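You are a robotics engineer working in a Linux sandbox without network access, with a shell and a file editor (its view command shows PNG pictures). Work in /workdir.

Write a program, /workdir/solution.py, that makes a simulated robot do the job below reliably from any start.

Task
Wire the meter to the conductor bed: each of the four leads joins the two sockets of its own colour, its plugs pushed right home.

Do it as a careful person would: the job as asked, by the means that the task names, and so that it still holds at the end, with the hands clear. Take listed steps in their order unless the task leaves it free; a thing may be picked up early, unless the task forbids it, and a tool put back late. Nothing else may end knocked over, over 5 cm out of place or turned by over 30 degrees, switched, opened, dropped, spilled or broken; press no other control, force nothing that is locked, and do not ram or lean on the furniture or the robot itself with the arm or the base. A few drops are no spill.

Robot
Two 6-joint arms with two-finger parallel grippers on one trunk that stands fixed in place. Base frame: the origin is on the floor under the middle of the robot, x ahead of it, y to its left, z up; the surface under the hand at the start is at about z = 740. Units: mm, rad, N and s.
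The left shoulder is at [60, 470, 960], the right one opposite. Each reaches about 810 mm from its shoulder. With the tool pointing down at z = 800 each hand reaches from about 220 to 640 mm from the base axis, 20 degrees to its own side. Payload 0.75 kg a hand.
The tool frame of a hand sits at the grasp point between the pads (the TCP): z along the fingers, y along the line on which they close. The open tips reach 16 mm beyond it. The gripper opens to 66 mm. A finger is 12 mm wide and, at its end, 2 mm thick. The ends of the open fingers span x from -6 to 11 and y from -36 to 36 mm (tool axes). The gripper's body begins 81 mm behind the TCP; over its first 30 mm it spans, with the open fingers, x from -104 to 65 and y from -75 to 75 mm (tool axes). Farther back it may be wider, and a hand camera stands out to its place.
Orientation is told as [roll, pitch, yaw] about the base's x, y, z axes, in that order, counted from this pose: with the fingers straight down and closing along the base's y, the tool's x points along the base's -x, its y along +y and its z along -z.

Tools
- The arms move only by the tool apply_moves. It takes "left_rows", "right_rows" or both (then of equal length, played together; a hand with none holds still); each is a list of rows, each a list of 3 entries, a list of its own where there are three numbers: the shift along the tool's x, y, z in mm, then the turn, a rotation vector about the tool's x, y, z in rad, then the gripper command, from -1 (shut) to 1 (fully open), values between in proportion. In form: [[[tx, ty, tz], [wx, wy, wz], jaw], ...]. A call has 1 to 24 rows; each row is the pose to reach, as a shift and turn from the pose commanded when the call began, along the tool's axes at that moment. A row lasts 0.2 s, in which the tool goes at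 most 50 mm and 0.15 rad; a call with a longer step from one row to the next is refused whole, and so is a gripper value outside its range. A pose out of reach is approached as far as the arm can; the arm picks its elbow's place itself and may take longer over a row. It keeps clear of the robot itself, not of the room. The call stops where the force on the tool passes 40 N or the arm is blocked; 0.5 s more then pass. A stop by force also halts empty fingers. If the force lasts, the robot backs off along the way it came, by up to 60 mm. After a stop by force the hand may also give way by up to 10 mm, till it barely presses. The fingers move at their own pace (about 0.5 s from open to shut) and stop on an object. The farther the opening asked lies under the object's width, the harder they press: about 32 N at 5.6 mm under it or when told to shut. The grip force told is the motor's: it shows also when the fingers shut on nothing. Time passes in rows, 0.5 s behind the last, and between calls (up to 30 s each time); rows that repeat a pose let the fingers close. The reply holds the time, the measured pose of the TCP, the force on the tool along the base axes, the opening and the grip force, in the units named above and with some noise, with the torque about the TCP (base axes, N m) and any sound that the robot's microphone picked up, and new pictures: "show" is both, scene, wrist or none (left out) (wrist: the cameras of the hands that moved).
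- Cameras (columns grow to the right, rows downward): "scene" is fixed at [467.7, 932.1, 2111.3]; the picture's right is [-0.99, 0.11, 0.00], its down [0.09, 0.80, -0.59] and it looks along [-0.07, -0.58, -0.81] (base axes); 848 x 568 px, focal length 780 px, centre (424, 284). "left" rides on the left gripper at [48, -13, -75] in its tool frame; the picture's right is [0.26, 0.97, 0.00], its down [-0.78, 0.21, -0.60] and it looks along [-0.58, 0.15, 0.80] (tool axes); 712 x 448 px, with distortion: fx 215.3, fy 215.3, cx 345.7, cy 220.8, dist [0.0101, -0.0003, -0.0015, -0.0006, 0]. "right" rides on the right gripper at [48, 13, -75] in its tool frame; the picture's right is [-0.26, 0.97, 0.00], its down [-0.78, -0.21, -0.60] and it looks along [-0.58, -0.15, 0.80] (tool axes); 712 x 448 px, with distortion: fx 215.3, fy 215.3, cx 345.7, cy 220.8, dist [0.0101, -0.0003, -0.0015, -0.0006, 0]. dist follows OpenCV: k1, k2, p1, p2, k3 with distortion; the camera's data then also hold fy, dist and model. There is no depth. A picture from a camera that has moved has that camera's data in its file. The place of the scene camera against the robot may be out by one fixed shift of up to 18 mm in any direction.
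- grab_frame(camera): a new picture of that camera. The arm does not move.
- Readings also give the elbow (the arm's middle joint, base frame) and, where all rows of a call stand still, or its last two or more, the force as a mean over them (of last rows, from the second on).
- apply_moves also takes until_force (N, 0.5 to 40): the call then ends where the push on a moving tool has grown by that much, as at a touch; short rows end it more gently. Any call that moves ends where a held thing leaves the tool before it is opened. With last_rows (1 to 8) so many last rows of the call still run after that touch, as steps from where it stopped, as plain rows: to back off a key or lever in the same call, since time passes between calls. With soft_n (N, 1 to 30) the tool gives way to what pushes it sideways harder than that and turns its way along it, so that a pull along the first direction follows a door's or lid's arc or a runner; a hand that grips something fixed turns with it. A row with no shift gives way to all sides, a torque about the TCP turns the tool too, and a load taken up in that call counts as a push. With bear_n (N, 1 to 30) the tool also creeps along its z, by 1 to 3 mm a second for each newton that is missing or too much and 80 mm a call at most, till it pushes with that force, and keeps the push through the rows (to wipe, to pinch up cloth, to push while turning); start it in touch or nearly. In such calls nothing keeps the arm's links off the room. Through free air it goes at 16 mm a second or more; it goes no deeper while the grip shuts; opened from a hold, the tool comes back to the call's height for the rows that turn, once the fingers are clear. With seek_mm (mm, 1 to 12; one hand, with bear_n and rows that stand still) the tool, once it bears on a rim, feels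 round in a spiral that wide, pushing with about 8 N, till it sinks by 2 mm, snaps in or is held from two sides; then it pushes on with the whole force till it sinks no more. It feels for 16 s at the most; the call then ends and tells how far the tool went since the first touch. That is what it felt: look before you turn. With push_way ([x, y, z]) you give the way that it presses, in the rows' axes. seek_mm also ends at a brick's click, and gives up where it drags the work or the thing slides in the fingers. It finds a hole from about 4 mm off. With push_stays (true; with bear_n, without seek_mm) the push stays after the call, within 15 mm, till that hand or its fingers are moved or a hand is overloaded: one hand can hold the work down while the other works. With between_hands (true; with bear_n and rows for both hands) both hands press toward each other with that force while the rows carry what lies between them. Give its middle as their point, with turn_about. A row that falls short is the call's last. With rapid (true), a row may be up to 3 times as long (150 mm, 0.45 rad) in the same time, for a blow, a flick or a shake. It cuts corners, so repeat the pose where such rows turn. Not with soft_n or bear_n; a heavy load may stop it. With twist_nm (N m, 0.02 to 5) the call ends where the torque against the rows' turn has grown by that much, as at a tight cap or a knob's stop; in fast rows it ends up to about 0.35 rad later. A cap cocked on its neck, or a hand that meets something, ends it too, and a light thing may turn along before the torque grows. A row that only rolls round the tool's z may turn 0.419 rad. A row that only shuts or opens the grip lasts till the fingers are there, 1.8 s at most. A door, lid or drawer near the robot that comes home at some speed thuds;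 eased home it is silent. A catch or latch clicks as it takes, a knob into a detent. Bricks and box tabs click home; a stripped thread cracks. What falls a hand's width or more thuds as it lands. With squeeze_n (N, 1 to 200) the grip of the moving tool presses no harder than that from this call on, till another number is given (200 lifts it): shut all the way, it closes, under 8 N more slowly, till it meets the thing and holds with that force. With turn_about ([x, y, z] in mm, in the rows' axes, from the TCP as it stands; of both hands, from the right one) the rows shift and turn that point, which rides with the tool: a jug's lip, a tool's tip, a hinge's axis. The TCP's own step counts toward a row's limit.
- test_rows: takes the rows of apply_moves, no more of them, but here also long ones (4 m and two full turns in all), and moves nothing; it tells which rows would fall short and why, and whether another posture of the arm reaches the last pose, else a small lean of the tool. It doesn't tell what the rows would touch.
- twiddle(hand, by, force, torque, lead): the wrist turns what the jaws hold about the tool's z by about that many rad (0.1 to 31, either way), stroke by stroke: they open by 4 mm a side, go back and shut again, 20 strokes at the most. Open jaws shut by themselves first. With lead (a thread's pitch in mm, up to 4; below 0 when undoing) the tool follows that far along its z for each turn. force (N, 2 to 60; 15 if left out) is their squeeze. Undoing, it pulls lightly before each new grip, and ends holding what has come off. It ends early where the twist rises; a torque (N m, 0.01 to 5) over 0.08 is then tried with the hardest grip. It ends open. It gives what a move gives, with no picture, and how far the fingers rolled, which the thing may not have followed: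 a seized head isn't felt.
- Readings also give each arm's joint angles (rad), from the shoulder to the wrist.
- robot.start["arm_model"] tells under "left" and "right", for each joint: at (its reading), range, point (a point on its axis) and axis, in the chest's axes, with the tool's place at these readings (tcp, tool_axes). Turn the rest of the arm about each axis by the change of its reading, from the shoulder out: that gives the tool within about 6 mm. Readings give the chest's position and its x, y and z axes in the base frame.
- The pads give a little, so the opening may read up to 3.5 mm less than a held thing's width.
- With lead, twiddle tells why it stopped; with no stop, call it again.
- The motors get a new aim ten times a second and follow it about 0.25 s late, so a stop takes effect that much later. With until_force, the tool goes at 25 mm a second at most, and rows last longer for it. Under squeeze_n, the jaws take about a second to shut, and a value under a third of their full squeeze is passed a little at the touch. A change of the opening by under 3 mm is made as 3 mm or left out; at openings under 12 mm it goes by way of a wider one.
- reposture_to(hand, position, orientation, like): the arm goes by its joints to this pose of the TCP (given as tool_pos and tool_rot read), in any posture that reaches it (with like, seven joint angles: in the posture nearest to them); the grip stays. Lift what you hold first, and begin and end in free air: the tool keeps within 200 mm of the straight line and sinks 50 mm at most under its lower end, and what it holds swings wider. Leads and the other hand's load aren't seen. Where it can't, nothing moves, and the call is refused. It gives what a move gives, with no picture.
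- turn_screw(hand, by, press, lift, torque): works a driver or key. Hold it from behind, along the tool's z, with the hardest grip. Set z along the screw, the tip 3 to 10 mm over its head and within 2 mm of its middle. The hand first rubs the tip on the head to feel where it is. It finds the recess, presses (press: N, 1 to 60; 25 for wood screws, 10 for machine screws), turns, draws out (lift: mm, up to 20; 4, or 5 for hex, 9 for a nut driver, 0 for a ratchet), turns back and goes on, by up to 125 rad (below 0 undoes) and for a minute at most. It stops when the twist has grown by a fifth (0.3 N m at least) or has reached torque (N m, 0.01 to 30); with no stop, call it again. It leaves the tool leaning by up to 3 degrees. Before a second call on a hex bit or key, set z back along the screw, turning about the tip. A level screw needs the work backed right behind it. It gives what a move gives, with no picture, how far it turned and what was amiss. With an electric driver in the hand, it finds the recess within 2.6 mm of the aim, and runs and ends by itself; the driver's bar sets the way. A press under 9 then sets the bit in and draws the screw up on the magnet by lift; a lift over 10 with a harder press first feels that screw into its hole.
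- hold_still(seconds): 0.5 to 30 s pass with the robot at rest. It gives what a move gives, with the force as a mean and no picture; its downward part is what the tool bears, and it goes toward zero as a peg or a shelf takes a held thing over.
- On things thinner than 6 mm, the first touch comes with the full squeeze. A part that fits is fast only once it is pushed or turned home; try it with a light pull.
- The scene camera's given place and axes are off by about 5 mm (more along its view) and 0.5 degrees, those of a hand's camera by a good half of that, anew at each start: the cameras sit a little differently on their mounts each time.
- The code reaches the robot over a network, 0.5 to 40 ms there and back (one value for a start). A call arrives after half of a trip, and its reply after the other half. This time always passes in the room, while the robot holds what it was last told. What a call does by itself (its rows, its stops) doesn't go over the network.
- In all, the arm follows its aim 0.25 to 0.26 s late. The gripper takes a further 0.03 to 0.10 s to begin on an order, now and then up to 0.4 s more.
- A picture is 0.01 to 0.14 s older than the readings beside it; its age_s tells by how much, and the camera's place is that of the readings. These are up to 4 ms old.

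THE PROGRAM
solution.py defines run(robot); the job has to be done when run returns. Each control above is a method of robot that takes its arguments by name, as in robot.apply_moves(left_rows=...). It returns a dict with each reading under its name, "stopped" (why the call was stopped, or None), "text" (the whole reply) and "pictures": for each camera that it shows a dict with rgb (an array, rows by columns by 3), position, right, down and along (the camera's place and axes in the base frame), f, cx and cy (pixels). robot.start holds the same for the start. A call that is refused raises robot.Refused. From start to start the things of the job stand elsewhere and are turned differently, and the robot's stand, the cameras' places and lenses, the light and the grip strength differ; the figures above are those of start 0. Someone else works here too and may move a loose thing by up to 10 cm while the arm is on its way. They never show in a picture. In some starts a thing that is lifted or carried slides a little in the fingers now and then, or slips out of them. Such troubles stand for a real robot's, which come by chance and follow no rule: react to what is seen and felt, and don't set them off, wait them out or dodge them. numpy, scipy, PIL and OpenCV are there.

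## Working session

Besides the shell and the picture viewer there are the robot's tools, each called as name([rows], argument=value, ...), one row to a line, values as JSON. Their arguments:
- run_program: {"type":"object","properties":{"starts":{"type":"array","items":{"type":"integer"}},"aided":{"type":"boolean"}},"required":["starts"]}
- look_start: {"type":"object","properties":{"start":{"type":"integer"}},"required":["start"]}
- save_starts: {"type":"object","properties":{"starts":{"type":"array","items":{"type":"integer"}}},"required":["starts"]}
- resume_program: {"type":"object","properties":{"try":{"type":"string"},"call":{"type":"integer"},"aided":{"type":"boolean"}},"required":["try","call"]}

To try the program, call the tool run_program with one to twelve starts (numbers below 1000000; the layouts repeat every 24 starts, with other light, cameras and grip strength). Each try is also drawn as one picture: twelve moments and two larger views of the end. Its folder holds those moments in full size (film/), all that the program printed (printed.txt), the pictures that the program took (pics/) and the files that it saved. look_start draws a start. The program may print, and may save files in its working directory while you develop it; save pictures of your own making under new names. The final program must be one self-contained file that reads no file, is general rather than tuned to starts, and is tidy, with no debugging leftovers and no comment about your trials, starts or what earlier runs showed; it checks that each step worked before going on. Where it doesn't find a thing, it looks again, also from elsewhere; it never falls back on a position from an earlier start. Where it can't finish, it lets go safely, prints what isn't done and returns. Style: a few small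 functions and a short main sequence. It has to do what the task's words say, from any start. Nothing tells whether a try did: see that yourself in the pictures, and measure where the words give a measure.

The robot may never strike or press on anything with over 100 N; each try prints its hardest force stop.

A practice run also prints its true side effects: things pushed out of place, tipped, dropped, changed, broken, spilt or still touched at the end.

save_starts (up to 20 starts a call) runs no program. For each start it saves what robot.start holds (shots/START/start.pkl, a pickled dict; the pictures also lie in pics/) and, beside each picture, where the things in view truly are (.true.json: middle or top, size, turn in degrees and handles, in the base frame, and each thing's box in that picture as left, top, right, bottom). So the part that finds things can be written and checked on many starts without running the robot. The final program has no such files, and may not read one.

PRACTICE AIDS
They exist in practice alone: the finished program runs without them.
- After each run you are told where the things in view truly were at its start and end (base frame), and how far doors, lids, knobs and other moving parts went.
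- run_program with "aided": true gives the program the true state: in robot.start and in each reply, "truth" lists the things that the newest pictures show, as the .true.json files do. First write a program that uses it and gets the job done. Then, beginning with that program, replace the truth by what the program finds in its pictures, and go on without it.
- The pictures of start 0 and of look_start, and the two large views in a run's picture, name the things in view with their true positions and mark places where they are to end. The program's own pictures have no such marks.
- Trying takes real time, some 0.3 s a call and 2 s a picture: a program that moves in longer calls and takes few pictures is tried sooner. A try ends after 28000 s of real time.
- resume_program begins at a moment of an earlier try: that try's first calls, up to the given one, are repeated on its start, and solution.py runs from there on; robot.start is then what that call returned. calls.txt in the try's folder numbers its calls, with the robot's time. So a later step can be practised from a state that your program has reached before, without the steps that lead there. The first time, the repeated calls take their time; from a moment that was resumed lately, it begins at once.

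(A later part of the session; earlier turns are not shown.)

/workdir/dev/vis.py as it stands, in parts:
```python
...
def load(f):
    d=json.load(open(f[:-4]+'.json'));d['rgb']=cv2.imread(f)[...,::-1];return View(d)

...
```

```bash
cd /workdir && sed -n 330,920p dev/main.py
```

```text
    spots = socket.at + lattice(np.arange(-16, 9, 2), around(16, 2), around(16, 4))
    scores = plug_match(view, socket.colour, spots, socket.way)
    if scores.max() < 0.5:
        return None
    x, quality = max((fit(view, socket.colour, outline, [*spots[scores.argmax()], *angles(socket.way), gap],
                          [15, 15, 15, 0.1, 0.03, 8], (6, 4, 2, 2)) for gap in (0, 7)), key=lambda found: found[1])
    view.seated = np.r_[x, quality, scores.max()]  #DBG
    mouth = x[:3] + x[5] * heading(*x[3:5])
    if quality < 0.65 or np.linalg.norm(mouth - socket.at) > 22:
        return None
    return Thing(socket.colour, x[:3], heading(*x[3:5]), gap=x[5])


# ---------------------------------------------------------------- arms

class Arm:
    """One arm. Its joints sag and stick, so each is aimed beyond the angle at which it is to stop."""

    def __init__(self, robot, side):
        self.robot, self.side, self.sign = robot, side, 1 if side == "left" else -1
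        model, chest = robot.start["arm_model"][side], np.array(robot.start["chest position"])
        self.zero, self.range, self.axes = (np.array(model[key])[JOINTS] for key in ("at", "range", "axis"))
        self.axes = unit(self.axes)
        self.points = np.array(model["point"])[JOINTS] + chest
        self.tcp = np.array(model["tcp"]) + chest
        self.tool = Rotation.from_matrix(np.transpose(model["tool_axes"])).as_matrix()
        self.note(robot.start)
        self.aim = self.q - 0.6 * self.lag(self.q)
        self.jaw, self.offset, self.parked, self.other = self.width, np.zeros(3), False, None

    def note(self, reply):
        self.reply = reply
        self.p = np.array(reply[self.side + "_tool_pos"], float)
        self.R = Rotation.from_euler("xyz", reply[self.side + "_tool_rot"]).as_matrix() @ DOWN
        self.q = self.solve(self.p, self.R, np.array(reply[self.side + "_joint angles"])[JOINTS])[0]
        self.width = reply[self.side + "_width"]
        DBG["arm"] = self  #DBG

    def pose(self, q):
        """Place, axes and Jacobian of the tool."""
        R, shift, axes, points = np.eye(3), np.zeros(3), [], []
        for step, axis, point in zip(turn(self.axes * (q - self.zero)[:, None]), self.axes, self.points):
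            axes.append(R @ axis)
            points.append(R @ point + shift)
            shift, R = R @ (point - step @ point) + shift, R @ step
        p = R @ self.tcp + shift
        return p, R @ self.tool, np.c_[np.cross(axes, p - np.array(points)), 200 * np.array(axes)].T

    def solve(self, p, R, q):
        for _ in range(25):
            at, axes, J = self.pose(q)
            miss = np.r_[p - at, 200 * turn_of(R @ axes.T)]
            if np.linalg.norm(miss) < 0.01:
                break
            step = np.linalg.solve(J.T @ J + np.eye(6), J.T @ miss)
            q = np.clip(q + step * min(1, 0.3 / abs(step).max()), *self.range.T)
        return q, np.linalg.norm(miss) < 1

    def route(self, q, p, R, step, swing):
        """Joint angles along the straight way to a pose, turning the way round that the wrist allows."""
        ends = []
        for at, axes in (self.pose(q)[:2], (p, R)):
            lean, roll, yaw = Rotation.from_matrix(axes @ DOWN).as_euler("yxz")
            ends.append(np.r_[at, (yaw + np.pi + self.sign * 0.8) % (2 * np.pi) - np.pi - self.sign * 0.8, -lean, roll])
        change = ends[1] - ends[0]
        count = int(max(np.linalg.norm(change[:3]) / step, np.linalg.norm(change[3:]) / swing)) + 1
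        route = []
        for pose in np.linspace(*ends, count + 1)[1:]:
            q, reached = self.solve(pose[:3], hand_axes(*pose[3:]), q)
            route.append(q)
        return route if reached else None

    def ease(self, p, R):
        """How freely the arm moves at a pose: 0 out of reach, 55 at best."""
        route = self.route(self.zero, p, R, 150, 0.6)
        if route is None or abs(route[-1][:, None] - self.range).min() < 0.08:
            return 0.0
        return min(55.0, np.linalg.svd(self.pose(route[-1])[2], compute_uv=False)[-1])

    def lag(self, q, way=0.0):
        stretch = np.linalg.norm((self.pose(q)[0] - self.points[0])[:2])
        return np.array([0, 0.027 + 5e-5 * (stretch - 450), 0, 0, 0, 0]) - way * FRICTION

    def send(self, aims, show="none"):
        if not self.other.parked and not self.parked:
            self.other.park()
        fine = [self.aim]
        for aim in aims:
            (p0, R0, _), (p, R, _) = self.pose(fine[-1]), self.pose(aim)
            count = int(max(np.linalg.norm(p - p0) / 40, np.linalg.norm(turn_of(R0.T @ R)) / 0.125, abs(aim - fine[-1]).max() / 0.25)) + 1
            fine += list(np.linspace(fine[-1], aim, count + 1)[1:])
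        for first in range(1, len(fine), 24):
            p0, R0, _ = self.pose(self.aim)
            batch = fine[first:first + 24]
            rows = [[(R0.T @ (p - p0)).tolist(), turn_of(R0.T @ R).tolist(), self.jaw / 33 - 1]
                    for p, R, _ in map(self.pose, batch)]
            last = first + 24 >= len(fine)
            self.note(self.robot.apply_moves(**{self.side + "_rows": rows}, show=show if last else "none"))
            self.aim = batch[-1]
            if self.reply["stopped"]:
                log("STOP", self.reply["stopped"], self.p)  #DBG
                self.aim = self.q - self.lag(self.q)
                return False
        return True

    def go(self, p, R, step=24, show="none"):
        route = self.route(self.q, p, R, step, 0.1)
        if route is None:
            raise Setback("the place is out of reach")
        rest, aim, way, aims = self.q, self.aim, np.zeros(6), []
        for q in route:
            moves = (abs(q - rest) > 0.0012) | ((q - rest) * way > 0)
            way, rest = np.where(moves, np.sign(q - rest), way), np.where(moves, q, rest)
            aim = np.where(moves, q - self.lag(q, way), aim)
            aims.append(aim)
        if not self.send(aims + [aim], show):
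            raise Setback("the move was stopped")
        self.aim = aim + 0.6 * np.clip(self.q - rest, -0.02, 0.02)

    def press(self, way, force):
        """Load the joints so that the tool pushes with this force, and slides along the way if it can."""
        J = self.pose(self.q)[2]
        motion = np.linalg.solve(J, np.r_[way, 0, 0, 0])
        side, torque = np.cross(UP, way), force * way @ J[:3, 0]
        load = force * way - side * (torque - np.clip(torque, -SWING, SWING)) / (side @ J[:3, 0])
        aim = self.q - self.lag(self.q, np.clip(2000 * motion, -1, 1)) + GIVE * (load @ J[:3])
        self.send(list(np.linspace(self.aim, aim, 4)[1:]) + [aim] * 2)

    def relax(self):
        self.send([self.q - self.lag(self.q)] * 2)

    def grip(self, jaw):
        self.jaw = jaw
        self.send([self.aim] * 3)

    def holds(self):
        return self.jaw == 0 and self.width > 8

    def view(self):
        width = self.width + 1.4 * self.holds()
        return View(self.reply["pictures"][self.side], self.p, self.R, width, self.offset)

    def look(self, p, R, step=24):
        self.go(p, R, step, "wrist")
        return self.view()

    def park(self):
        self.parked = True
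        if self.p[2] < TABLE + 130:
            self.go(np.r_[np.clip(self.p[0] - 20, 260, 440), self.p[1], TABLE + 140], self.R)
        self.go(np.array([320, 340 * self.sign, TABLE + 220]), hand_axes(0))

    def find_fingers(self):
        """Learn how the camera sits on its mount from where the open fingers show."""
        view = self.view()
        starts = [np.zeros(3), [-5, 0, 6], [5, 0, -6]]
        self.offset = max((fit(view, "black", lambda x: finger_outline(view, x), start, [10, 10, 10],
                               (20, 12, 6, 3, 2), np.zeros(3), masked=False) for start in starts), key=lambda f: f[1])[0]


# ---------------------------------------------------------------- planning

def nearest(things, at):
    return min(things, key=lambda thing: np.linalg.norm(thing.at - at))


def before_panels(p, sockets, room):
    """The place nearest to p that leaves this room in front of the panels."""
    socket = nearest(sockets, p)
    p = p - max(0, room - (socket.at - p) @ socket.way) * socket.way
    return np.r_[max(p[0], PLATE_X + 65), p[1:]]


def clearance(p, R, sockets):
    """The least room between the open hand and the panels, the plugs in them and the robot's plate."""
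    corners = np.r_[FINGER + [0, OPEN / 2, 0], PALM]
    points = p + both_sides(np.r_[corners, (corners + corners[2]) / 2]) @ R.T
    rooms = [np.maximum(points[:, 0] - PLATE_X, points[:, 2] - PLATE_Z)]
    panel = nearest(sockets, p)
    rooms.append(np.maximum((panel.at - points) @ panel.way, points[:, 2] - TABLE - CASE_HEIGHT))
    for socket in sockets:
        if socket.gap is not None:
            for back in (10, 30, 50):
                rooms.append(np.linalg.norm(points - socket.at + back * socket.way, axis=1) - 12)
    return np.min(rooms)


def grip_pose(plug, lean, roll):
    """The tool pose in which the fingertips are just on the table on both sides of a lying plug."""
    R = hand_axes(angles(plug.way)[0], lean, roll)
    depth = (BARREL - (BARREL + 2) * abs(np.sin(roll))) / np.cos(roll)
    lowest = FINGER[1] if lean > 0 else FINGER[0]
    hold = np.array([FINGER[1, 0] / 2 + FINGER[0, 0] / 2, 0, 16])
    upward = np.array([-np.sin(lean), 0, -np.cos(lean)])
    hold = hold + ((lowest - hold) @ upward + depth) * upward
    return plug.at - BEHIND * plug.way - R @ hold, R


def plan_grip(arm, plug, sockets):
    """The cost, lean and roll of the best grip on a lying plug; the cost is endless where there is none."""
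    options = []
    for lean, roll in lattice(np.degrees([LEAN]).tolist() + [8, -8], around(30, 10)):
        pose = grip_pose(plug, *np.radians([lean, roll]))
        cost = abs(roll) + 2 * abs(np.degrees(LEAN) - lean) + 3 * max(0, 15 - clearance(*pose, sockets))
        options.append((cost, *np.radians([lean, roll])))
    best = (np.inf, LEAN, 0.0)
    for cost, lean, roll in sorted(options):
        if cost < best[0]:
            ease = arm.ease(*grip_pose(plug, lean, roll))
            best = min(best, (cost + max(0, 35 - ease) if ease > 12 else np.inf, lean, roll))
    return best


def plan_roll(arm, at, way):
    """The roll with which the arm best holds a plug in a pose, and the ease of it."""
    options = []
    for roll in np.radians(around(30, 10)):
        R = hand_axes(angles(way)[0], LEAN, roll)
        options.append((arm.ease(at - R @ (GRIP + BEHIND * pin_way(LEAN)), R) - 35 * abs(roll), roll))
    return max(options)


def choose_job(arms, plugs, sockets):
    """The arm, plug and socket to take on next; the socket is None where the plug must first change hands."""
    jobs = []
    for plug in plugs:
        empty = [socket for socket in sockets if socket.colour == plug.colour and socket.gap is None]
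        for arm in arms if empty else []:
            cost = plan_grip(arm, plug, sockets)[0] + plug.cost - 0.5 * plug.at[0]
            cost += 0.1 * np.linalg.norm(plug.at[:2] - arm.points[0, :2])
            ease, socket = max(((plan_roll(arm, s.at, s.way)[0], s) for s in empty), key=lambda pair: pair[0])
            if cost < np.inf:
                jobs.append((cost, arm, plug, socket) if ease > 15 else (cost + 150, arm, plug, None))
    return min(jobs, key=lambda job: job[0])[1:] if jobs else None


def clear_spot(views, near):
    """A place and yaw for a plug in the middle of the table, clear of whatever the views show."""
    places = lattice(np.arange(290, 411, 10), around(30, 10), [TABLE + BARREL])
    patch = lattice(around(60, 4), around(48, 4), [0])
    weight = np.exp(-(patch[:, 0] / 40) ** 2 - (patch[:, 1] / 28) ** 2)
    taken = sum((view.shows(colour, places[:, None] + patch) > 0) @ weight for view in views for colour in COLOURS)
    return places[np.argmin(taken + 0.01 * np.linalg.norm(places - near, axis=1))]


# ---------------------------------------------------------------- looking

def inspect(arm, socket):
    """Look at a socket from close by: note where it is and how far a plug in it stands out."""
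    R = hand_axes(angles(socket.way)[0], LEAN, plan_roll(arm, socket.at, socket.way)[1])
    arm.jaw, arm.parked = WIDE, False
    for side, height in ((0, 40), (12, 55), (-12, 30)):
        p = socket.at - 55 * socket.way + [0, side, height]
        view = arm.look(np.r_[p[:2], max(p[2], TABLE + 70)], R)
        plug = seated_plug(view, socket) if socket.seen_by else None
        spots = socket.at + lattice(around(20, 20), around(36, 2), around(36, 2))
        ring = None if plug else next(find_rings(view, socket.colour, spots, socket.way), None)
        log("inspect", arm.side, socket.colour, socket.at, "seated", getattr(view, "seated", None), "ring", ring and (ring.at, ring.way, view.ring), truth(arm, socket.colour, socket.at) if plug else "")  #DBG
        if plug:
            socket.at, socket.gap, socket.seen_by = plug.at + plug.gap * plug.way, plug.gap, arm
            return True
        if ring:
            socket.at, socket.way, socket.gap, socket.seen_by = ring.at, ring.way, None, arm
            return True
    return False


def handiest(arms, socket):
    return max(arms, key=lambda arm: arm.sign * socket.at[1])


def find_sockets(arms):
    sockets = []
    spots = lattice((480, 520, 560), around(480, 2), np.arange(TABLE + 10, TABLE + 80, 2))
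    for x, y, z in ((400, 170, 160), (380, 280, 130), (380, 60, 130), (340, 170, 180)):
        for arm in arms:
            if len(sockets) == 2 * len(COLOURS):
                return sockets
            arm.jaw, arm.parked = 0, False
            view = arm.look(np.array([x, y * arm.sign, TABLE + z]), hand_axes(0, np.radians(40)))
            rings = [ring for colour in COLOURS for ring in find_rings(view, colour, spots, heading(0))]
            for ring in sorted(rings, key=lambda ring: -arm.sign * ring.at[1]):
                known = [socket.at for socket in sockets if socket.colour == ring.colour]
                new = len(known) < 2 and all(np.linalg.norm(at - ring.at) > 80 for at in known)
                if new and plan_roll(arm, ring.at, ring.way)[0] > 25 and inspect(arm, ring):
                    sockets.append(ring)
    return sockets


def survey(arm, sockets, wide=False):
    """The loose plugs on the arm's side of the table, and the views that showed them."""
    colours = {socket.colour for socket in sockets if socket.gap is None}
    spots = lattice(np.arange(PLATE_X, 580, 2), around(520, 2), [TABLE + BARREL])
    arm.jaw, arm.parked = 0, False
    plugs, views = [], []
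    for x, y in ((430, 300), (290, 300), (270, 40), (380, 40)) if wide else ((420, 120), (295, 120)):
        view = arm.look(np.array([x, y * arm.sign, TABLE + 200]), hand_axes(0, np.radians(8 if x > 400 else 0)))
        views.append(view)
        for plug in (plug for colour in sorted(colours) for plug in lying_plugs(view, colour, spots)):
            ray = unit(plug.at - view.eye)
            stuck = any(s.colour == plug.colour and s.gap is not None and plug.way @ s.way > 0.9 and
                        np.linalg.norm(np.cross(s.at - view.eye, ray)) < 40 for s in sockets)
            plug.at = view.eye + ray * (TABLE + BARREL - view.eye[2]) / ray[2]
            plug.way, plug.seen_by = heading(angles(plug.way)[0]), arm
            plug.cost += 0.15 * np.linalg.norm(plug.at - view.eye)
            if not stuck and plug.at[0] < nearest(sockets, plug.at).at[0] + 45:
                plugs.append(plug)
    log("survey", arm.side, [(p.colour, p.at[:2].round(), round(np.degrees(angles(p.way)[0])), p.dbg) for p in plugs])  #DBG
    return plugs, views


def find_again(view, plug, span):
    spots = plug.at - 15 * plug.way + lattice(around(span, 2), around(span, 2), [0])
    found = lying_plugs(view, plug.colour, spots)
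    log("  again", span, [(p.at, round(np.degrees(angles(p.way)[0])), p.dbg) for p in found], truth(DBG["arm"], plug.colour, plug.at))  #DBG
    return nearest(found, plug.at) if found else None


# ---------------------------------------------------------------- handling

def hover_over(arm, plug, sockets):
    """Find a plug again from above it, also where it has been moved meanwhile."""
    for height, span in ((65, 60), (130, 130), (65, 60), (65, 60)):
        p, R = grip_pose(plug, *plan_grip(arm, plug, sockets)[1:])
        p = before_panels(np.r_[p[:2] - 15 * plug.way[:2], TABLE + 18 + height], sockets, 55)
        found = find_again(arm.look(p, R), plug, span)
        if found and height < 100 and np.linalg.norm(found.at - plug.at) < 45:
            return found
        if not found and height > 100:
            break
        if found:
            plug = Thing(plug.colour, np.r_[found.at[:2], TABLE + BARREL], found.way)
    raise Setback("the plug is not where it was seen")


def pick_up(arm, plug, sockets):
    """Take a plug from the table; gives its pose in tool axes."""
    arm.jaw, arm.parked = OPEN, False
    plug = hover_over(arm, plug, sockets)
    cost, lean, roll = plan_grip(arm, plug, sockets)
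    log("  grip", round(cost), np.degrees([lean, roll]), "room", round(clearance(*grip_pose(plug, lean, roll), sockets)))  #DBG
    upward = np.array([-np.sin(lean), 0, -np.cos(lean)])
    for _ in range(3):
        p, R = grip_pose(plug, lean, roll)
        found = find_again(arm.look(p + R @ upward * (20 + 13 * abs(roll)), R, 12), plug, 24)
        if not found:
            raise Setback("the plug was lost from sight")
        settled, plug = np.linalg.norm(found.at - plug.at) < 8, found
        if settled:
            break
    p, R = grip_pose(plug, lean, roll)
    arm.go(p - 2.5 * UP, R, 5)
    log("  down", arm.p - p, arm.reply[arm.side + "_force"])  #DBG
    arm.grip(0)
    log("  shut", arm.p - p, arm.width)  #DBG
    if not arm.holds():
        raise Setback("the fingers missed the plug")
    arm.go(arm.p + R @ upward * 14 - 10 * plug.way, R, 8)
    view = arm.look(before_panels(np.r_[arm.p[:2], TABLE + 80], sockets, 95), R)
    held = held_plug(view, plug.colour)
    log("  held", getattr(view, "held", None), arm.width)  #DBG
    return held


def lean_of(held):
    return np.arctan2(held.way[2], -held.way[0])


def sits_well(arm, held):
    """Whether the plug alone is in the fingers, straight and with enough of it standing out."""
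    if held is None or not arm.holds() or arm.width > 12.6:
        return False
    ahead = (held.at - GRIP) @ held.way
    low = (held.at - GRIP - ahead * held.way)[2]
    return 9.5 < ahead < 26 and low < 3.5 and -0.17 < lean_of(held) - LEAN < 0.25


def lay_down(arm, held, spot):
    """Lay the plug on the table, its pin towards the panels."""
    lean = np.clip(lean_of(held), -0.3, 0.7) if held else LEAN
    R = hand_axes(0, lean, plan_roll(arm, spot, heading(0))[1] / 2)
    corners = both_sides(FINGER[:3] + [0, BARREL, 0])
    if held:
        corners = np.r_[corners, [held.at + back * held.way - R.T @ UP * BARREL for back in (0, -30)]]
    p = np.r_[spot[:2], TABLE + 1 - (corners @ R.T)[:, 2].min()]
    arm.go(p + 55 * UP, R)
    arm.go(p, R, 10)
    arm.grip(OPEN)
    arm.go(p + 60 * UP, R, 12)


def pin_at(held, socket, R, gap, side=0.0, high=0.0):
    """The tool's place with the pin's tip this far in front of a socket."""
    tip = socket.at - gap * socket.way + side * np.cross(UP, socket.way) + high * UP
    return tip - R @ (held.at + PIN * held.way)


def tip_of(arm, held, socket):
    """Where the pin's tip is against the socket's mouth: how deep, how far aside and how high."""
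    offset = arm.p + arm.R @ (held.at + PIN * held.way) - socket.at
    return np.array([socket.way, np.cross(UP, socket.way), UP]) @ offset


def sight(arm, held, socket, R, gap, sides):
    """From in front of the socket, measure it and the held plug in one picture; gives the plug."""
    for side in sides:
        view = arm.look(pin_at(held, socket, R, gap, side), R, 10)
        held = held_plug(view, socket.colour)
        spots = socket.at + lattice([0], around(18, 1.5), around(18, 1.5))
        ring = next(find_rings(view, socket.colour, spots, socket.way, 0.03), None)
        log("  sight", gap, side, "held", getattr(view, "held", None), "ring", ring and ring.at, getattr(view, "ring", None), "tip-ring", ring and held and view.p + view.R @ (held.at + PIN * held.way) - ring.at, held and view.R @ held.way - socket.way, truth(arm, socket.colour, socket.at))  #DBG
        if not sits_well(arm, held):
            raise Setback("the plug has shifted in the fingers")
        if ring:
            socket.at = ring.at
            return held
    raise Setback("the socket does not show between the fingers")


def enter(arm, held, socket, R):
    """Try the pin on the likeliest places for the hole; gives whether it slid in under a light push."""
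    places = lattice(around(4, 0.5), around(6, 0.5))
    chance = np.exp(-(((places - [0, -1]) / [2.5, 4]) ** 2).sum(1))
    for _ in range(4):
        for gap, step in ((5, 5), (-1, 3)):
            arm.go(pin_at(held, socket, R, gap, *places[chance.argmax()]), R, step)
        tips = []
        e0 = tip_of(arm, held, socket)  #DBG
        for force in (6, 14, 18):
            arm.press(socket.way, force)
            tips.append(tip_of(arm, held, socket))
            if force == 14 and tips[1][0] < min(6, tips[0][0] + 0.8):
                break
        log("  enter", places[chance.argmax()], e0, *tips, arm.reply[arm.side + "_force"], truth(arm, socket.colour, socket.at))  #DBG
        if tips[-1][0] > 6:
            return True
        chance *= 1 - np.exp(-(np.linalg.norm(places - tips[0][1:], axis=1) / 2.2) ** 4)
        arm.relax()
    return False


def press_home(arm, held, socket):
    """Push harder and harder until the plug snaps in, then let go and look how it sits."""
    for force in (22, 25, 28, 31, 34):
        arm.press(socket.way, force)
        log("  press", force, tip_of(arm, held, socket), arm.reply[arm.side + "_force"], arm.reply.get("heard"), truth(arm, socket.colour, socket.at))  #DBG
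        if arm.reply.get("heard") or tip_of(arm, held, socket)[0] > PIN + 3:
            break
    arm.press(socket.way, 20)
    arm.relax()
    log("  home", tip_of(arm, held, socket), arm.reply[arm.side + "_grasp_force"], truth(arm, socket.colour, socket.at))  #DBG
    let_go(arm, socket)


def let_go(arm, socket):
    arm.grip(OPEN)
    arm.go(arm.p - 40 * arm.R[:, 2], arm.R, 8)
    socket.gap = PIN
    inspect(arm, socket)


def plug_in(arm, held, socket):
    roll = plan_roll(arm, socket.at, socket.way)[1]
    yaw, pitch = angles(socket.way)
    R = hand_axes(yaw, lean_of(held), roll, pitch)
    arm.go(pin_at(held, socket, R, 60, high=25), R)
    for _ in range(3):
        held = sight(arm, held, socket, R, 45, (0, 14, -14))
        R = hand_axes(yaw, lean_of(held), roll, pitch)
        held = sight(arm, held, socket, R, 20, (0, 4, -4))
        if enter(arm, held, socket, R):
            return press_home(arm, held, socket)
    raise Setback("the pin does not find the socket")


def push_again(arm, socket):
    """Take hold of a plug that stands out of its socket and press it home."""
    if not inspect(arm, socket) or socket.gap is None or socket.gap < HOME:
        return
    held = Thing(socket.colour, GRIP + (BEHIND + 2) * pin_way(LEAN), pin_way(LEAN))
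    R = hand_axes(angles(socket.way)[0], LEAN, plan_roll(arm, socket.at, socket.way)[1])
    p = pin_at(held, socket, R, socket.gap - PIN, high=-1)
    arm.jaw = OPEN
    arm.go(p - 30 * R[:, 2], R)
    arm.go(p, R, 6)
    arm.grip(0)
    if not arm.holds():
        raise Setback("the fingers missed the plug")
    press_home(arm, held, socket)


def recover(arm, sockets, spot):
    """After a setback: back away, lay down whatever is held and lift the open hand."""
    for _ in range(3):
        try:
            arm.relax()
            if not arm.holds():
                arm.grip(OPEN)
            if arm.p[2] > TABLE + 35:
                arm.go(before_panels(arm.p, sockets, 75), arm.R, 8)
            arm.go(np.r_[arm.p[:2] - 40 * arm.R[:2, 2], max(arm.p[2], TABLE + 80)], arm.R, 12)
            if arm.holds():
                lay_down(arm, None, spot)
            return
        except Setback:
            continue


def run(robot):
    arms = left, right = Arm(robot, "left"), Arm(robot, "right")
    left.other, right.other = right, left
    for arm in arms:
        arm.find_fingers()
        log(arm.side, arm.offset)  #DBG
    sockets = find_sockets(arms)
    plugs, views = [], {}
    for arm in arms:
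        found, views[arm] = survey(arm, sockets)
        plugs += found
    for _ in range(24):
        if left.reply["time"] > LIMIT or right.reply["time"] > LIMIT: break  #DBG
        if all(socket.gap is not None for socket in sockets):
            break
        job = choose_job(arms, plugs, sockets)
        if job is None:
            plugs = survey(left, sockets, True)[0] + survey(right, sockets, True)[0]
            if not plugs:
                break
            continue
        arm, plug, socket = job
        log("JOB", arm.side, plug.colour, plug.at, "->", socket and socket.at)  #DBG
        spot = clear_spot(views[left] + views[right], plug.at)
        try:
            if socket and socket.seen_by is not arm:
                inspect(arm, socket)
            held = pick_up(arm, plug, sockets)
            if socket and sits_well(arm, held):
                plug_in(arm, held, socket)
                if socket.gap is not None and socket.gap > HOME:
                    push_again(arm, socket)
            else:
                log("  lay down", spot)  #DBG
                lay_down(arm, held, spot)
        except Setback as error:
            log("SETBACK", error)  #DBG
            recover(arm, sockets, spot)
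        found, views[arm] = survey(arm, sockets)
        plugs = found + [p for p in plugs if p.seen_by is not arm and p.colour != plug.colour]
    for socket in sorted(sockets, key=lambda s: s.at[1]):
        inspect(handiest(arms, socket), socket)
    for arm in arms:
        arm.park()
    print("gaps", [(s.colour, s.gap and round(float(s.gap), 1)) for s in sockets])  #DBG
```

```bash
cd /workdir && cat dev/show.sh; ls runs; dev/show.sh 019_start0 "JOB|SETB|STOP|enter|press|home|lay down|sight" 210 | head -120
```

```text
#!/bin/bash
# show.sh run [pattern]
grep -E "${2:-JOB|SETB|STOP|enter|press|home|lay down|inspect.*seated \[}" /workdir/runs/$1/log.txt | sed -E 's/array\(//g; s/\]\)/]/g; s/ +/ /g; s/\[ /[/g; s/stopped in row//; s/\(the readings are.*one//; s/; the commanded pose is now the measured one//' | cut -c1-${3:-200}
002_start1
004_start0
005_start0
006_start0
006_start3
007_start3
008_start0
008_start1
008_start10
008_start11
008_start2
008_start3
008_start4
008_start5
008_start6
008_start7
008_start8
008_start9
009_start0
010_start0
011_start0
012_start0
013_start0
014_start0
015_start0
016_start0
017_start0
018_start0
019_start0
019_start1
019_start2
019_start3
48 JOB right black [462.93 -198.91 746.2 ] -> [522.21 -73.6 783.54]
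71 sight 45 0 held [16.97 0.15 0.45 -0.04 -0. 1. 0.84] ring [518.43 -63.33 787.7 ] [1. 0.67 -0.12] tip-ring [-43.61 0.77 -0.07] [0. 0. 0.] ([455.0, -75.0, 785.0], 90)
72 sight 20 0 held [16.81 0.44 0.38 -0.04 0.01 0.92 0.77] ring [520.38 -63.69 786.83] [1. 0.6 -0.08] tip-ring [-21.61 -0.71 1.47] [0. 0.01 0. ] ([479.0, -77.0, 785.0], 90)
80 enter [0. -1.] [0.42 0.74 -0.95] [4.14 -0.4 -1.15] [9.49 -0.93 -1.17] [12.02 -1.31 -1.42] [-26.4, -11.7, 0.9] ([513.0, -76.0, 782.0], 90)
81 press 22 [16.66 -1.58 -1.06] [-26.6, -7.6, 0.4] snap ([517.0, -76.0, 782.0], 89)
84 home [16.63 -0.06 -0.82] 31.8 ([517.0, -76.0, 782.0], 90)
93 JOB right black [465.62 -153.39 746.2 ] -> [521.4 -317.15 786.07]
110 sight 45 0 held [16.89 0.67 -0.75 -0.03 -0.01 0.88 0.87] ring [519.55 -316.88 785.58] [1. 0.6 -0.12] tip-ring [-43.96 0.58 -0.21] [-0. -0.01 0.02] ([454.0, -329.0, 784.0], 89)
112 sight 20 0 held [16.88 0.64 -0.96 -0.04 -0. 0.92 0.78] ring [520.49 -317.78 785.56] [1. 0.76 -0.08] tip-ring [-20.63 2.46 0.52] [-0. 0. 0.01] ([478.0, -328.0, 785.0], 88)
119 enter [0. -1.] [2.41 0.34 -0.52] [3.59 -2.05 -0.53] [4.53 -1.35 -0.53] [6.69 -1.3 0.21] [-13.9, -0.5, -1.7] ([505.0, -330.0, 783.0], 87)
121 press 22 [8.44 -1.6 0.62] [-16.5, 0.8, -2.2] None ([506.0, -330.0, 784.0], 86)
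122 press 25 [10.67 -1.48 1.07] [-21.1, -2.8, -3.5] None ([509.0, -331.0, 784.0], 85)
124 press 28 [11.47 -1.64 0.87] [-29.1, -2.6, 1.6] None ([509.0, -331.0, 784.0], 85)
125 press 31 [11.67 -1.73 0.86] [-32.4, -2.8, 0.5] None ([509.0, -330.0, 784.0], 85)
127 press 34 [12.27 -1.82 0.95] [-34.9, -1.5, 2.5] None ([510.0, -330.0, 784.0], 85)
129 home [11.96 -0.6 0.85] 32.1 ([510.0, -330.0, 783.0], 86)
140 JOB left blue [446.85 4.45 746.2 ] -> [523.14 -23.74 783.21]
165 sight 45 0 held [13.06 -0.33 -0.86 0.02 -0.01 0.92 0.83] ring [522.79 -22.58 782.25] [1. 0.84 -0.06] tip-ring [-43.6 -5.03 5.44] [0. -0.01 0.01] ([458.0, -29.0, 787.0], 90)
166 sight 20 0 held [13.17 -0.27 -0.76 0.02 -0.01 0.92 0.73] ring [523.83 -23. 782.44] [0.93 0.52 -0.02] tip-ring [-19.63 2.06 2.5 ] [0. -0.01 0.01] ([483.0, -23.0, 784.0], 90)
174 enter [0. -1.] [-0.75 -1.17 -1.25] [-0.38 -1.35 -1.27] [3.9 -0.51 -0.12] [8.35 0.41 1.25] [-17.4, 1.2, 2.3] ([510.0, -24.0, 782.0], 89)
176 press 22 [10.35 -0.36 1.32] [-30.1, 15.6, 1.8] None ([512.0, -25.0, 783.0], 88)
177 press 25 [15.25 -0.41 1.69] [-20.3, 3.3, -0.4] snap ([517.0, -25.0, 783.0], 88)
180 home [15.19 -0.8 0.97] 32.5 ([517.0, -25.0, 782.0], 90)
191 JOB right blue [423.64 -53.9 746.2 ] -> [522.67 -218.01 785.9 ]
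213 sight 45 0 held [14.32 0.3 -1.15 -0. -0. 0.92 0.87] ring [520. -216.88 786.22] [1. 0.68 -0.07] tip-ring [-40.69 2.12 0.96] [-0. 0. 0.02] ([460.0, -227.0, 784.0], 90)
215 sight 20 0 held [14.24 0.26 -1. -0. -0.01 0.96 0.77] ring [521.62 -218.13 785.68] [1. 0.72 -0.05] tip-ring [-23.78 1.63 1.39] [-0. -0.01 -0.01] ([478.0, -228.0, 784.0], 89)
222 enter [0. -1.] [0.1 0.29 -2.64] [0.28 -0.22 -2.81] [1.32 -0.95 -1.94] [7.58 -1.42 0.5 ] [-14.7, -1.3, -1.3] ([508.0, -230.0, 783.0], 88)
224 press 22 [9.81 -1.87 0.67] [-18.7, 2.4, 2.7] None ([510.0, -230.0, 783.0], 87)
225 press 25 [10.21 -2.08 0.67] [-27.0, -1.1, 3.5] None ([511.0, -230.0, 783.0], 87)
227 press 28 [10.52 -2.15 0.47] [-33.6, -6.0, 2.4] None ([511.0, -230.0, 783.0], 87)
228 press 31 [11.45 -2.34 0.64] [-33.2, -2.8, 6.2] None ([511.0, -230.0, 783.0], 87)
230 press 34 [11.85 -2.54 0.64] [-33.6, -1.3, 3.8] None ([512.0, -230.0, 783.0], 87)
232 home [11.41 -0.75 0.37] 31.6 ([512.0, -230.0, 783.0], 88)
243 press 22 [14.64 -2.12 2.78] [-20.3, -3.4, -0.1] snap ([517.0, -230.0, 783.0], 88)
245 home [14.62 -0.78 2.66] 31.6 ([517.0, -230.0, 782.0], 89)
254 JOB right yellow [301.09 -70.57 746.2 ] -> [524.03 26.19 782.39]
280 sight 45 0 held [18.09 -0.07 1.07 -0.03 0.01 0.92 0.81] ring [518.97 34.97 788.21] [1. 0.78 -0.1 ] tip-ring [-43.26 3.47 1.19] [0. 0.01 0.01] ([457.0, 27.0, 785.0], 88)
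282 sight 20 0 held [18.12 -0.04 0.85 -0.04 0.01 0.92 0.74] ring [519.87 34.75 787.76] [1. 0.64 -0.05] tip-ring [-20.39 -0.63 0.86] [0. 0.01 0.01] ([481.0, 23.0, 784.0], 88)
290 enter [0. -1.] [0.79 0.2 0.08] [4.55 -0.59 -0.07] [5.78 -1.31 0.22] [8.93 -2.08 0.98] [-23.6, -10.3, 0.1] ([509.0, 24.0, 783.0], 86)
291 press 22 [9.69 -1.67 1.06] [-26.2, -11.0, 1.2] None ([510.0, 24.0, 783.0], 86)
293 press 25 [10.07 -1.43 0.95] [-24.7, -8.6, 3.4] None ([510.0, 25.0, 783.0], 85)
294 STOP  3 (right hand): the force on the tool passed its limit at 40 N  [492.7 31.6 796.9]
294 press 28 [9.97 0.26 -0.16] [10.7, 13.6, 1.0] None ([510.0, 25.0, 783.0], 88)
295 STOP  5 (right hand): the force on the tool passed its limit at 40 N  [493.5 32.2 795.7]
295 press 31 [10.77 0.64 -1.45] [9.7, 13.5, 1.6] None ([511.0, 25.0, 782.0], 90)
296 STOP  4 (right hand): the force on the tool passed its limit at 40 N  [495.3 32.7 795.2]
296 press 34 [12.59 0.88 -1.95] [10.5, 11.3, 2.0] None ([513.0, 26.0, 782.0], 91)
299 home [12.61 0.87 -1.71] 32.2 ([512.0, 25.0, 782.0], 91)
310 press 22 [9.87 -2.16 0.1 ] [-23.6, -10.5, 1.4] None ([513.0, 25.0, 782.0], 90)
312 press 25 [13.96 -2.82 1.2 ] [-23.2, -9.7, 0.7] snap ([517.0, 25.0, 783.0], 88)
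315 home [14.2 -0.98 1.29] 32.1 ([517.0, 25.0, 782.0], 90)
324 JOB left red [290.21 97.08 746.2 ] -> [523. 76.06 783.19]
347 sight 45 0 held [17.06 -0.3 -0.45 0. -0. 0.92 0.82] ring [522.05 77.21 782.87] [1. 0.75 0.03] tip-ring [-44.96 -5.32 1.87] [0. -0.01 -0. ] ([455.0, 70.0, 784.0], 89)
348 sight 20 0 held [16.98 0.01 0.08 0.01 -0. 0.96 0.77] ring [523.03 76.92 782.6 ] [1. 0.64 0.02] tip-ring [-21.91 0.03 -0.33] [-0. 0. -0.01] ([480.0, 75.0, 782.0], 89)
356 enter [0. -1.] [0.89 -0.19 -0.03] [3.77 -0.44 0.57] [7.62 -0.32 1.22] [9.79 -0.63 1.15] [-24.1, 7.5, 2.3] ([511.0, 75.0, 783.0], 88)
358 press 22 [10.65 -0.72 0.8 ] [-23.3, 4.4, 1.8] None ([512.0, 75.0, 783.0], 88)
359 press 25 [10.94 -0.7 0.77] [-28.1, 7.3, 1.8] None ([512.0, 75.0, 783.0], 88)
360 press 28 [15.68 -1.18 1.25] [-26.1, 6.7, -1.1] snap ([517.0, 75.0, 783.0], 88)
363 home [15.56 -1.21 1.32] 32.5 ([517.0, 75.0, 783.0], 88)
372 JOB left red [219.84 55.84 746.2 ] -> [523.01 331.56 783.42]
393 sight 45 0 held [14.54 -0.53 -3.1 0.07 -0.01 0.92 0.83] ring [522.32 332.56 783.41] [1. 0.68 -0.02] tip-ring [-44.88 -3.67 0.37] [-0. -0. -0.03] ([458.0, 328.0, 782.0], 91)
394 sight 20 0 held [14.36 -0.58 -3.24 0.06 -0.01 0.93 0.71] ring [524.02 332.31 782.83] [0.94 0.6 0.04] tip-ring [-19.9 -0.93 0.8 ] [0. -0.02 0.01] ([485.0, 331.0, 781.0], 92)
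402 enter [0. -1.] [-3.48 -0.29 -5.41] [-3.38 -0.29 -5.49] [1. -0.34 -3.68] [1.78 -0.35 -3.27] [-18.6, 0.3, 0.9] ([506.0, 331.0, 779.0], 98)
410 enter [0. -1.] [0.12 -0.67 -2.18] [1.02 -0.72 -2.17] [5.14 -1.36 0.6 ] [7.49 -1.54 1.98] [-16.6, 1.6, 2.7] ([512.0, 330.0, 782.0], 91)
411 press 22 [8.79 -1.69 3.05] [-24.7, 1.9, 1.5] None ([513.0, 330.0, 782.0], 89)
413 press 25 [10.41 -2.13 3.75] [-23.4, -0.1, 0.5] None ([514.0, 330.0, 783.0], 88)
414 press 28 [11.3 -2.2 3.91] [-32.6, 4.1, -0.1] None ([515.0, 330.0, 783.0], 88)
416 press 31 [12.29 -2.51 4.14] [-31.0, 2.1, 0.5] None ([515.0, 330.0, 783.0], 88)
417 press 34 [14.77 -2.37 5.06] [-31.7, 1.5, -0.7] None ([515.0, 330.0, 783.0], 88)
420 home [14.76 -2.33 5.06] 31.7 ([515.0, 330.0, 782.0], 88)
430 JOB right black [554.65 -361.12 746.2 ] -> [522.34 -317.81 786.58]
442 SETBACK the plug is not where it was seen
452 JOB right black [555.41 -361.65 746.2 ] -> [522.34 -317.81 786.58]
463 SETBACK the plug is not where it was seen
473 JOB right black [554.65 -360.65 746.2 ] -> [522.34 -317.81 786.58]
486 STOP  8 (right hand): the force on the tool passed its limit at 40 N  [516.4 -327.3 792.5]
486 SETBACK the move was stopped
497 JOB right black [555.01 -360.86 746.2 ] -> [522.34 -317.81 786.58]
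508 SETBACK the plug is not where it was seen
518 JOB right black [554.47 -360.97 746.2 ] -> [522.34 -317.81 786.58]
528 SETBACK the plug is not where it was seen
538 JOB right black [553.17 -355.02 746.2 ] -> [522.34 -317.81 786.58]
549 SETBACK the plug is not where it was seen
559 JOB right black [555.26 -361.21 746.2 ] -> [522.34 -317.81 786.58]
569 SETBACK the plug is not where it was seen
```

```bash
cd /workdir && python3 - <<'E'
import json,glob,pickle
for s in range(24):
    d=pickle.load(open(f'shots/{s}/start.pkl','rb'))
    fs=glob.glob(f'shots/{s}/pics/*scene*.true.json')
    t=json.load(open(fs[0]))
    if s==0: print(json.dumps(t)[:2500])
E
```

```text
{"time_s": 0.0, "things": [{"name": "blue meter lead", "centre": [406.0, 169.0, 743.0], "corners": [[387.0, 45.0, 746.0], [441.0, 48.0, 746.0], [414.0, 277.0, 742.0], [377.0, 265.0, 742.0]], "top_z": 746.0, "box": [393, 323, 441, 430]}, {"name": "blue banana plug", "centre": [389.0, 11.0, 746.0], "size": [13.0, 13.0, 48.0], "yaw": 97.0, "tilt": 90, "foot_top_z": [740.0, 753.0], "box": [413, 300, 421, 324]}, {"name": "blue banana plug", "centre": [443.0, 14.0, 746.0], "size": [13.0, 13.0, 48.0], "yaw": 143.0, "tilt": 90, "foot_top_z": [740.0, 753.0], "box": [387, 304, 395, 328]}, {"name": "red meter lead", "centre": [227.0, 230.0, 743.0], "corners": [[218.0, 104.0, 746.0], [271.0, 111.0, 746.0], [234.0, 333.0, 742.0], [195.0, 331.0, 742.0]], "top_z": 746.0, "box": [479, 340, 540, 449]}, {"name": "red banana plug", "centre": [222.0, 70.0, 746.0], "size": [13.0, 13.0, 48.0], "yaw": 69.0, "tilt": 90, "foot_top_z": [740.0, 753.0], "box": [496, 316, 506, 340]}, {"name": "red banana plug", "centre": [276.0, 78.0, 746.0], "size": [13.0, 13.0, 48.0], "yaw": 88.0, "tilt": 90, "foot_top_z": [740.0, 753.0], "box": [471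, 322, 481, 346]}, {"name": "black meter lead", "centre": [337.0, -324.0, 744.0], "corners": [[286.0, -419.0, 742.0], [432.0, -242.0, 746.0], [392.0, -210.0, 747.0], [261.0, -394.0, 742.0]], "top_z": 747.0, "box": [386, 161, 442, 225]}, {"name": "black banana plug", "centre": [412.0, -182.0, 746.0], "size": [13.0, 13.0, 48.0], "yaw": 54.0, "tilt": 89, "foot_top_z": [740.0, 753.0], "box": [391, 235, 397, 247]}, {"name": "black banana plug", "centre": [453.0, -215.0, 746.0], "size": [13.0, 13.0, 48.0], "yaw": -171.0, "tilt": 90, "foot_top_z": [740.0, 753.0], "box": [371, 219, 387, 237]}, {"name": "yellow meter lead", "centre": [335.0, -230.0, 744.0], "corners": [[360.0, -329.0, 745.0], [393.0, -311.0, 747.0], [313.0, -108.0, 746.0], [262.0, -126.0, 746.0]], "top_z": 747.0, "box": [398, 189, 444, 261]}, {"name": "yellow banana plug", "centre": [249.0, -94.0, 746.0], "size": [13.0, 13.0, 48.0], "yaw": -153.0, "tilt": 90, "foot_top_z": [740.0, 753.0]}, {"name": "yellow banana plug", "centre": [300.0, -77.0, 746.0], "size": [13.0, 13.0, 48.0], "yaw": -158.0, "tilt": 90, "foot_top_z": [740.0, 753.0], "box": [443, 260, 457, 280]}]}
```

```bash
cd /workdir && python3 - <<'E'
import json,glob,pickle
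import numpy as np
for s in range(24):
    fs=glob.glob(f'shots/{s}/pics/*.true.json')
    names={}
    for f in fs:
        for t in json.load(open(f))['things']:
            names.setdefault(t['name'],set()).add(tuple(t['centre'][:2]))
    print(s,{k:sorted(v) for k,v in names.items() if 'lead' not in k and 'plug' not in k}, [ (k[:3],[(int(a),int(b)) for a,b in sorted(v)]) for k,v in names.items() if 'plug' in k])
E
cat dev/grid.py; cat dev/util.py
```

```text
0 {} [('blu', [(389, 11), (443, 14)]), ('red', [(222, 70), (276, 78)]), ('bla', [(412, -182), (453, -215)]), ('yel', [(249, -94), (300, -77)])]
1 {} [('blu', [(351, 76), (396, 105)]), ('red', [(245, 155), (295, 134)]), ('bla', [(353, -148), (397, -116)]), ('yel', [(247, 13), (299, -1)])]
2 {} [('blu', [(391, 20), (444, 35)]), ('red', [(230, 1), (280, -16)]), ('bla', [(360, -130), (412, -119)]), ('yel', [(244, -99), (297, -88)])]
3 {} [('blu', [(460, 128), (502, 172)]), ('red', [(393, 189), (432, 197)]), ('bla', [(369, 9), (418, -15)]), ('yel', [(271, -177), (324, -184)])]
4 {} [('blu', [(378, -46), (432, -45)]), ('red', [(299, 71), (347, 95)]), ('bla', [(372, -124), (424, -112)]), ('yel', [(264, -207), (312, -184)])]
5 {} [('blu', [(441, 132), (491, 152)]), ('red', [(267, -5), (318, -22)]), ('bla', [(384, -197), (430, -170)]), ('yel', [(372, -54), (426, -53)])]
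6 {} [('blu', [(345, -6), (395, 13)]), ('red', [(342, 174), (395, 166)]), ('bla', [(412, -67), (454, -33)]), ('yel', [(296, -114)])]
7 {} [('blu', [(378, 79), (431, 86)]), ('red', [(246, 142), (299, 153)]), ('bla', [(398, -127), (451, -137)]), ('yel', [(333, -4), (379, -31)])]
8 {} [('blu', [(390, 7), (439, 34)]), ('red', [(255, 70), (298, 64)]), ('bla', [(454, -164), (505, -144)]), ('yel', [(256, -151), (304, -128)])]
9 {} [('blu', [(450, 162), (492, 128)]), ('red', [(253, 92), (306, 104)]), ('bla', [(414, -16), (460, 12)]), ('yel', [(237, -67), (291, -69)])]
10 {} [('blu', [(325, -15), (374, 7)]), ('red', [(243, 64), (297, 57)]), ('bla', [(391, -90), (433, -56)]), ('yel', [(331, -156), (385, -158)])]
11 {} [('blu', [(465, 73), (510, 103)]), ('red', [(272, 88), (316, 63)]), ('bla', [(407, -174), (451, -142)]), ('yel', [(339, -40), (392, -50)])]
12 {} [('blu', [(319, 3), (372, 10)]), ('red', [(264, 136), (310, 140)]), ('bla', [(420, 37), (471, 54)]), ('yel', [(251, -109), (304, -100)])]
13 {} [('blu', [(387, 118), (431, 86)]), ('red', [(323, 10), (372, 33)]), ('bla', [(370, -97), (424, -97)]), ('yel', [(252, -67), (304, -81)])]
14 {} [('blu', [(430, -42)]), ('red', [(287, 68), (337, 48)]), ('bla', [(321, -40), (373, -54)]), ('yel', [(394, -271), (448, -262)])]
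15 {} [('blu', [(437, 174), (489, 189)]), ('red', [(341, 75), (388, 48)]), ('bla', [(423, -44), (477, -48)]), ('yel', [(342, -137), (393, -155)])]
16 {} [('blu', [(386, 37), (431, 73)]), ('red', [(257, 108), (302, 76)]), ('bla', [(401, -171), (444, -139)]), ('yel', [(244, -7), (298, -1)])]
17 {} [('blu', [(350, 75), (402, 60)]), ('red', [(336, 192), (390, 201)]), ('bla', [(368, -134), (420, -149)]), ('yel', [(235, -17), (289, -11)])]
18 {} [('blu', [(413, 114), (458, 84)]), ('red', [(242, 23), (296, 31)]), ('bla', [(353, -116), (401, -139)]), ('yel', [(382, -11), (434, -29)])]
19 {} [('blu', [(291, 215), (361, 202)]), ('red', [(266, 138), (320, 139)]), ('bla', [(387, -95), (432, -66)]), ('yel', [(242, 16), (286, 47)])]
20 {} [('blu', [(368, 91), (421, 84)]), ('red', [(270, 180), (321, 200)]), ('bla', [(369, -109), (416, -137)]), ('yel', [(254, -201), (299, -180)])]
21 {} [('blu', [(368, 99), (413, 129)]), ('red', [(250, 79), (310, 78)]), ('bla', [(396, -50), (450, -45)]), ('yel', [(286, -222), (333, -194)])]
22 {} [('blu', [(419, 104), (470, 85)]), ('red', [(291, 66), (345, 64)]), ('bla', [(395, -103), (449, -91)]), ('yel', [(291, -212), (345, -207)])]
23 {} [('blu', [(390, 112), (447, 135)]), ('red', [(273, 157), (320, 142)]), ('bla', [(359, -100), (406, -127)]), ('yel', [(315, 13), (364, -10)])]
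import sys,cv2,numpy as np
def grid(files,out,cols=2,scale=1.0,crop=None):
    ims=[]
    for f in files:
        im=cv2.imread(f) if isinstance(f,str) else f
        if crop: im=im[crop[1]:crop[3],crop[0]:crop[2]]
        im=cv2.resize(im,None,fx=scale,fy=scale,interpolation=cv2.INTER_CUBIC if scale>1 else cv2.INTER_AREA)
        if isinstance(f,str): cv2.putText(im,f.split('/')[-1][:-4],(5,18),0,0.6,(255,0,255),2)
        ims.append(im)
    h=max(i.shape[0] for i in ims);w=max(i.shape[1] for i in ims)
    ims=[cv2.copyMakeBorder(i,0,h-i.shape[0],0,w-i.shape[1],0) for i in ims]
    while len(ims)%cols: ims.append(np.zeros_like(ims[0]))
    cv2.imwrite(out,np.vstack([np.hstack(ims[i:i+cols]) for i in range(0,len(ims),cols)]))
if __name__=='__main__':
    crop=None if sys.argv[4]=='-' else list(map(int,sys.argv[4].split(',')))
    grid(sys.argv[5:],sys.argv[1],int(sys.argv[2]),float(sys.argv[3]),crop)
import sys;sys.path.insert(0,'dev')
from grid import grid
np.set_printoptions(precision=2,suppress=True,linewidth=200)
def mkview(r,side,shift=np.zeros(3)):
    R=Rotation.from_euler('xyz',r[side+'_tool_rot']).as_matrix()@DOWN
    return View(r['pictures'][side],np.array(r[side+'_tool_pos']),R,r[side+'_width'],shift)
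def calib(r,side):
    v=mkview(r,side);x,q=fit(v,'black',lambda x:finger_outline(v,x),np.zeros(3),[10,10,10],(20,12,6,3,2),masked=False);return x,q
def draw(v,lasts,crop=None,scale=1,mask=True):
    im=v.rgb[...,::-1].astype(np.uint8).copy()
    if mask:
        for c in cv2.findContours(v.free.astype(np.uint8),cv2.RETR_LIST,cv2.CHAIN_APPROX_NONE)[0]: cv2.polylines(im,[c],True,(255,255,0),1)
    x0,y0,x1,y1=crop or (0,0,712,448);im=cv2.resize(im[y0:y1,x0:x1],None,fx=scale,fy=scale,interpolation=cv2.INTER_CUBIC)
    for uv,found,used,miss in lasts:
        for u,ok in zip(uv,used): cv2.circle(im,tuple((((u-[x0,y0]+.5)*scale-.5)*4).round().astype(int).tolist()),4 if scale<2 else 6,(0,255,0) if ok else (255,0,255),-1,cv2.LINE_AA,2)
    return im
import json
def loadview(f,shift,width):
    d=json.load(open(f[:-4]+'.json'));d['rgb']=cv2.imread(f)[...,::-1]
    s=-1 if 'left' in f else 1
    M=np.array([d['right'],d['down'],d['along']]);T=np.array([[.26*-s,.97,0],[-.78,-.21*s,-.6],[-.58,-.15*s,.8]])
    R=Rotation.from_matrix(M.T@T).as_matrix();p=np.array(d['position'])-R@[48,13*s,-75]
    return View(d,p,R,width,np.array(shift))
```

```bash
cd /workdir && python3 - <<'E'
from PIL import Image, ImageDraw
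import glob
W,H=400,200
im=Image.new('RGB',(W*4,H*6))
for s in range(24):
    f=glob.glob(f'shots/{s}/pics/*scene*.png')[0]
    a=Image.open(f).convert('RGB').crop((230,110,560,500)).rotate(-90,expand=True)
    a=a.crop((0,0,390,300)).resize((W,int(300*W/390)))
    a=a.crop((0,0,W,H))
    ImageDraw.Draw(a).text((3,3),str(s),fill=(255,0,255))
    im.paste(a,((s%4)*W,(s//4)*H))
im.save('view/a.png')
E
```

```text
(no output)
```

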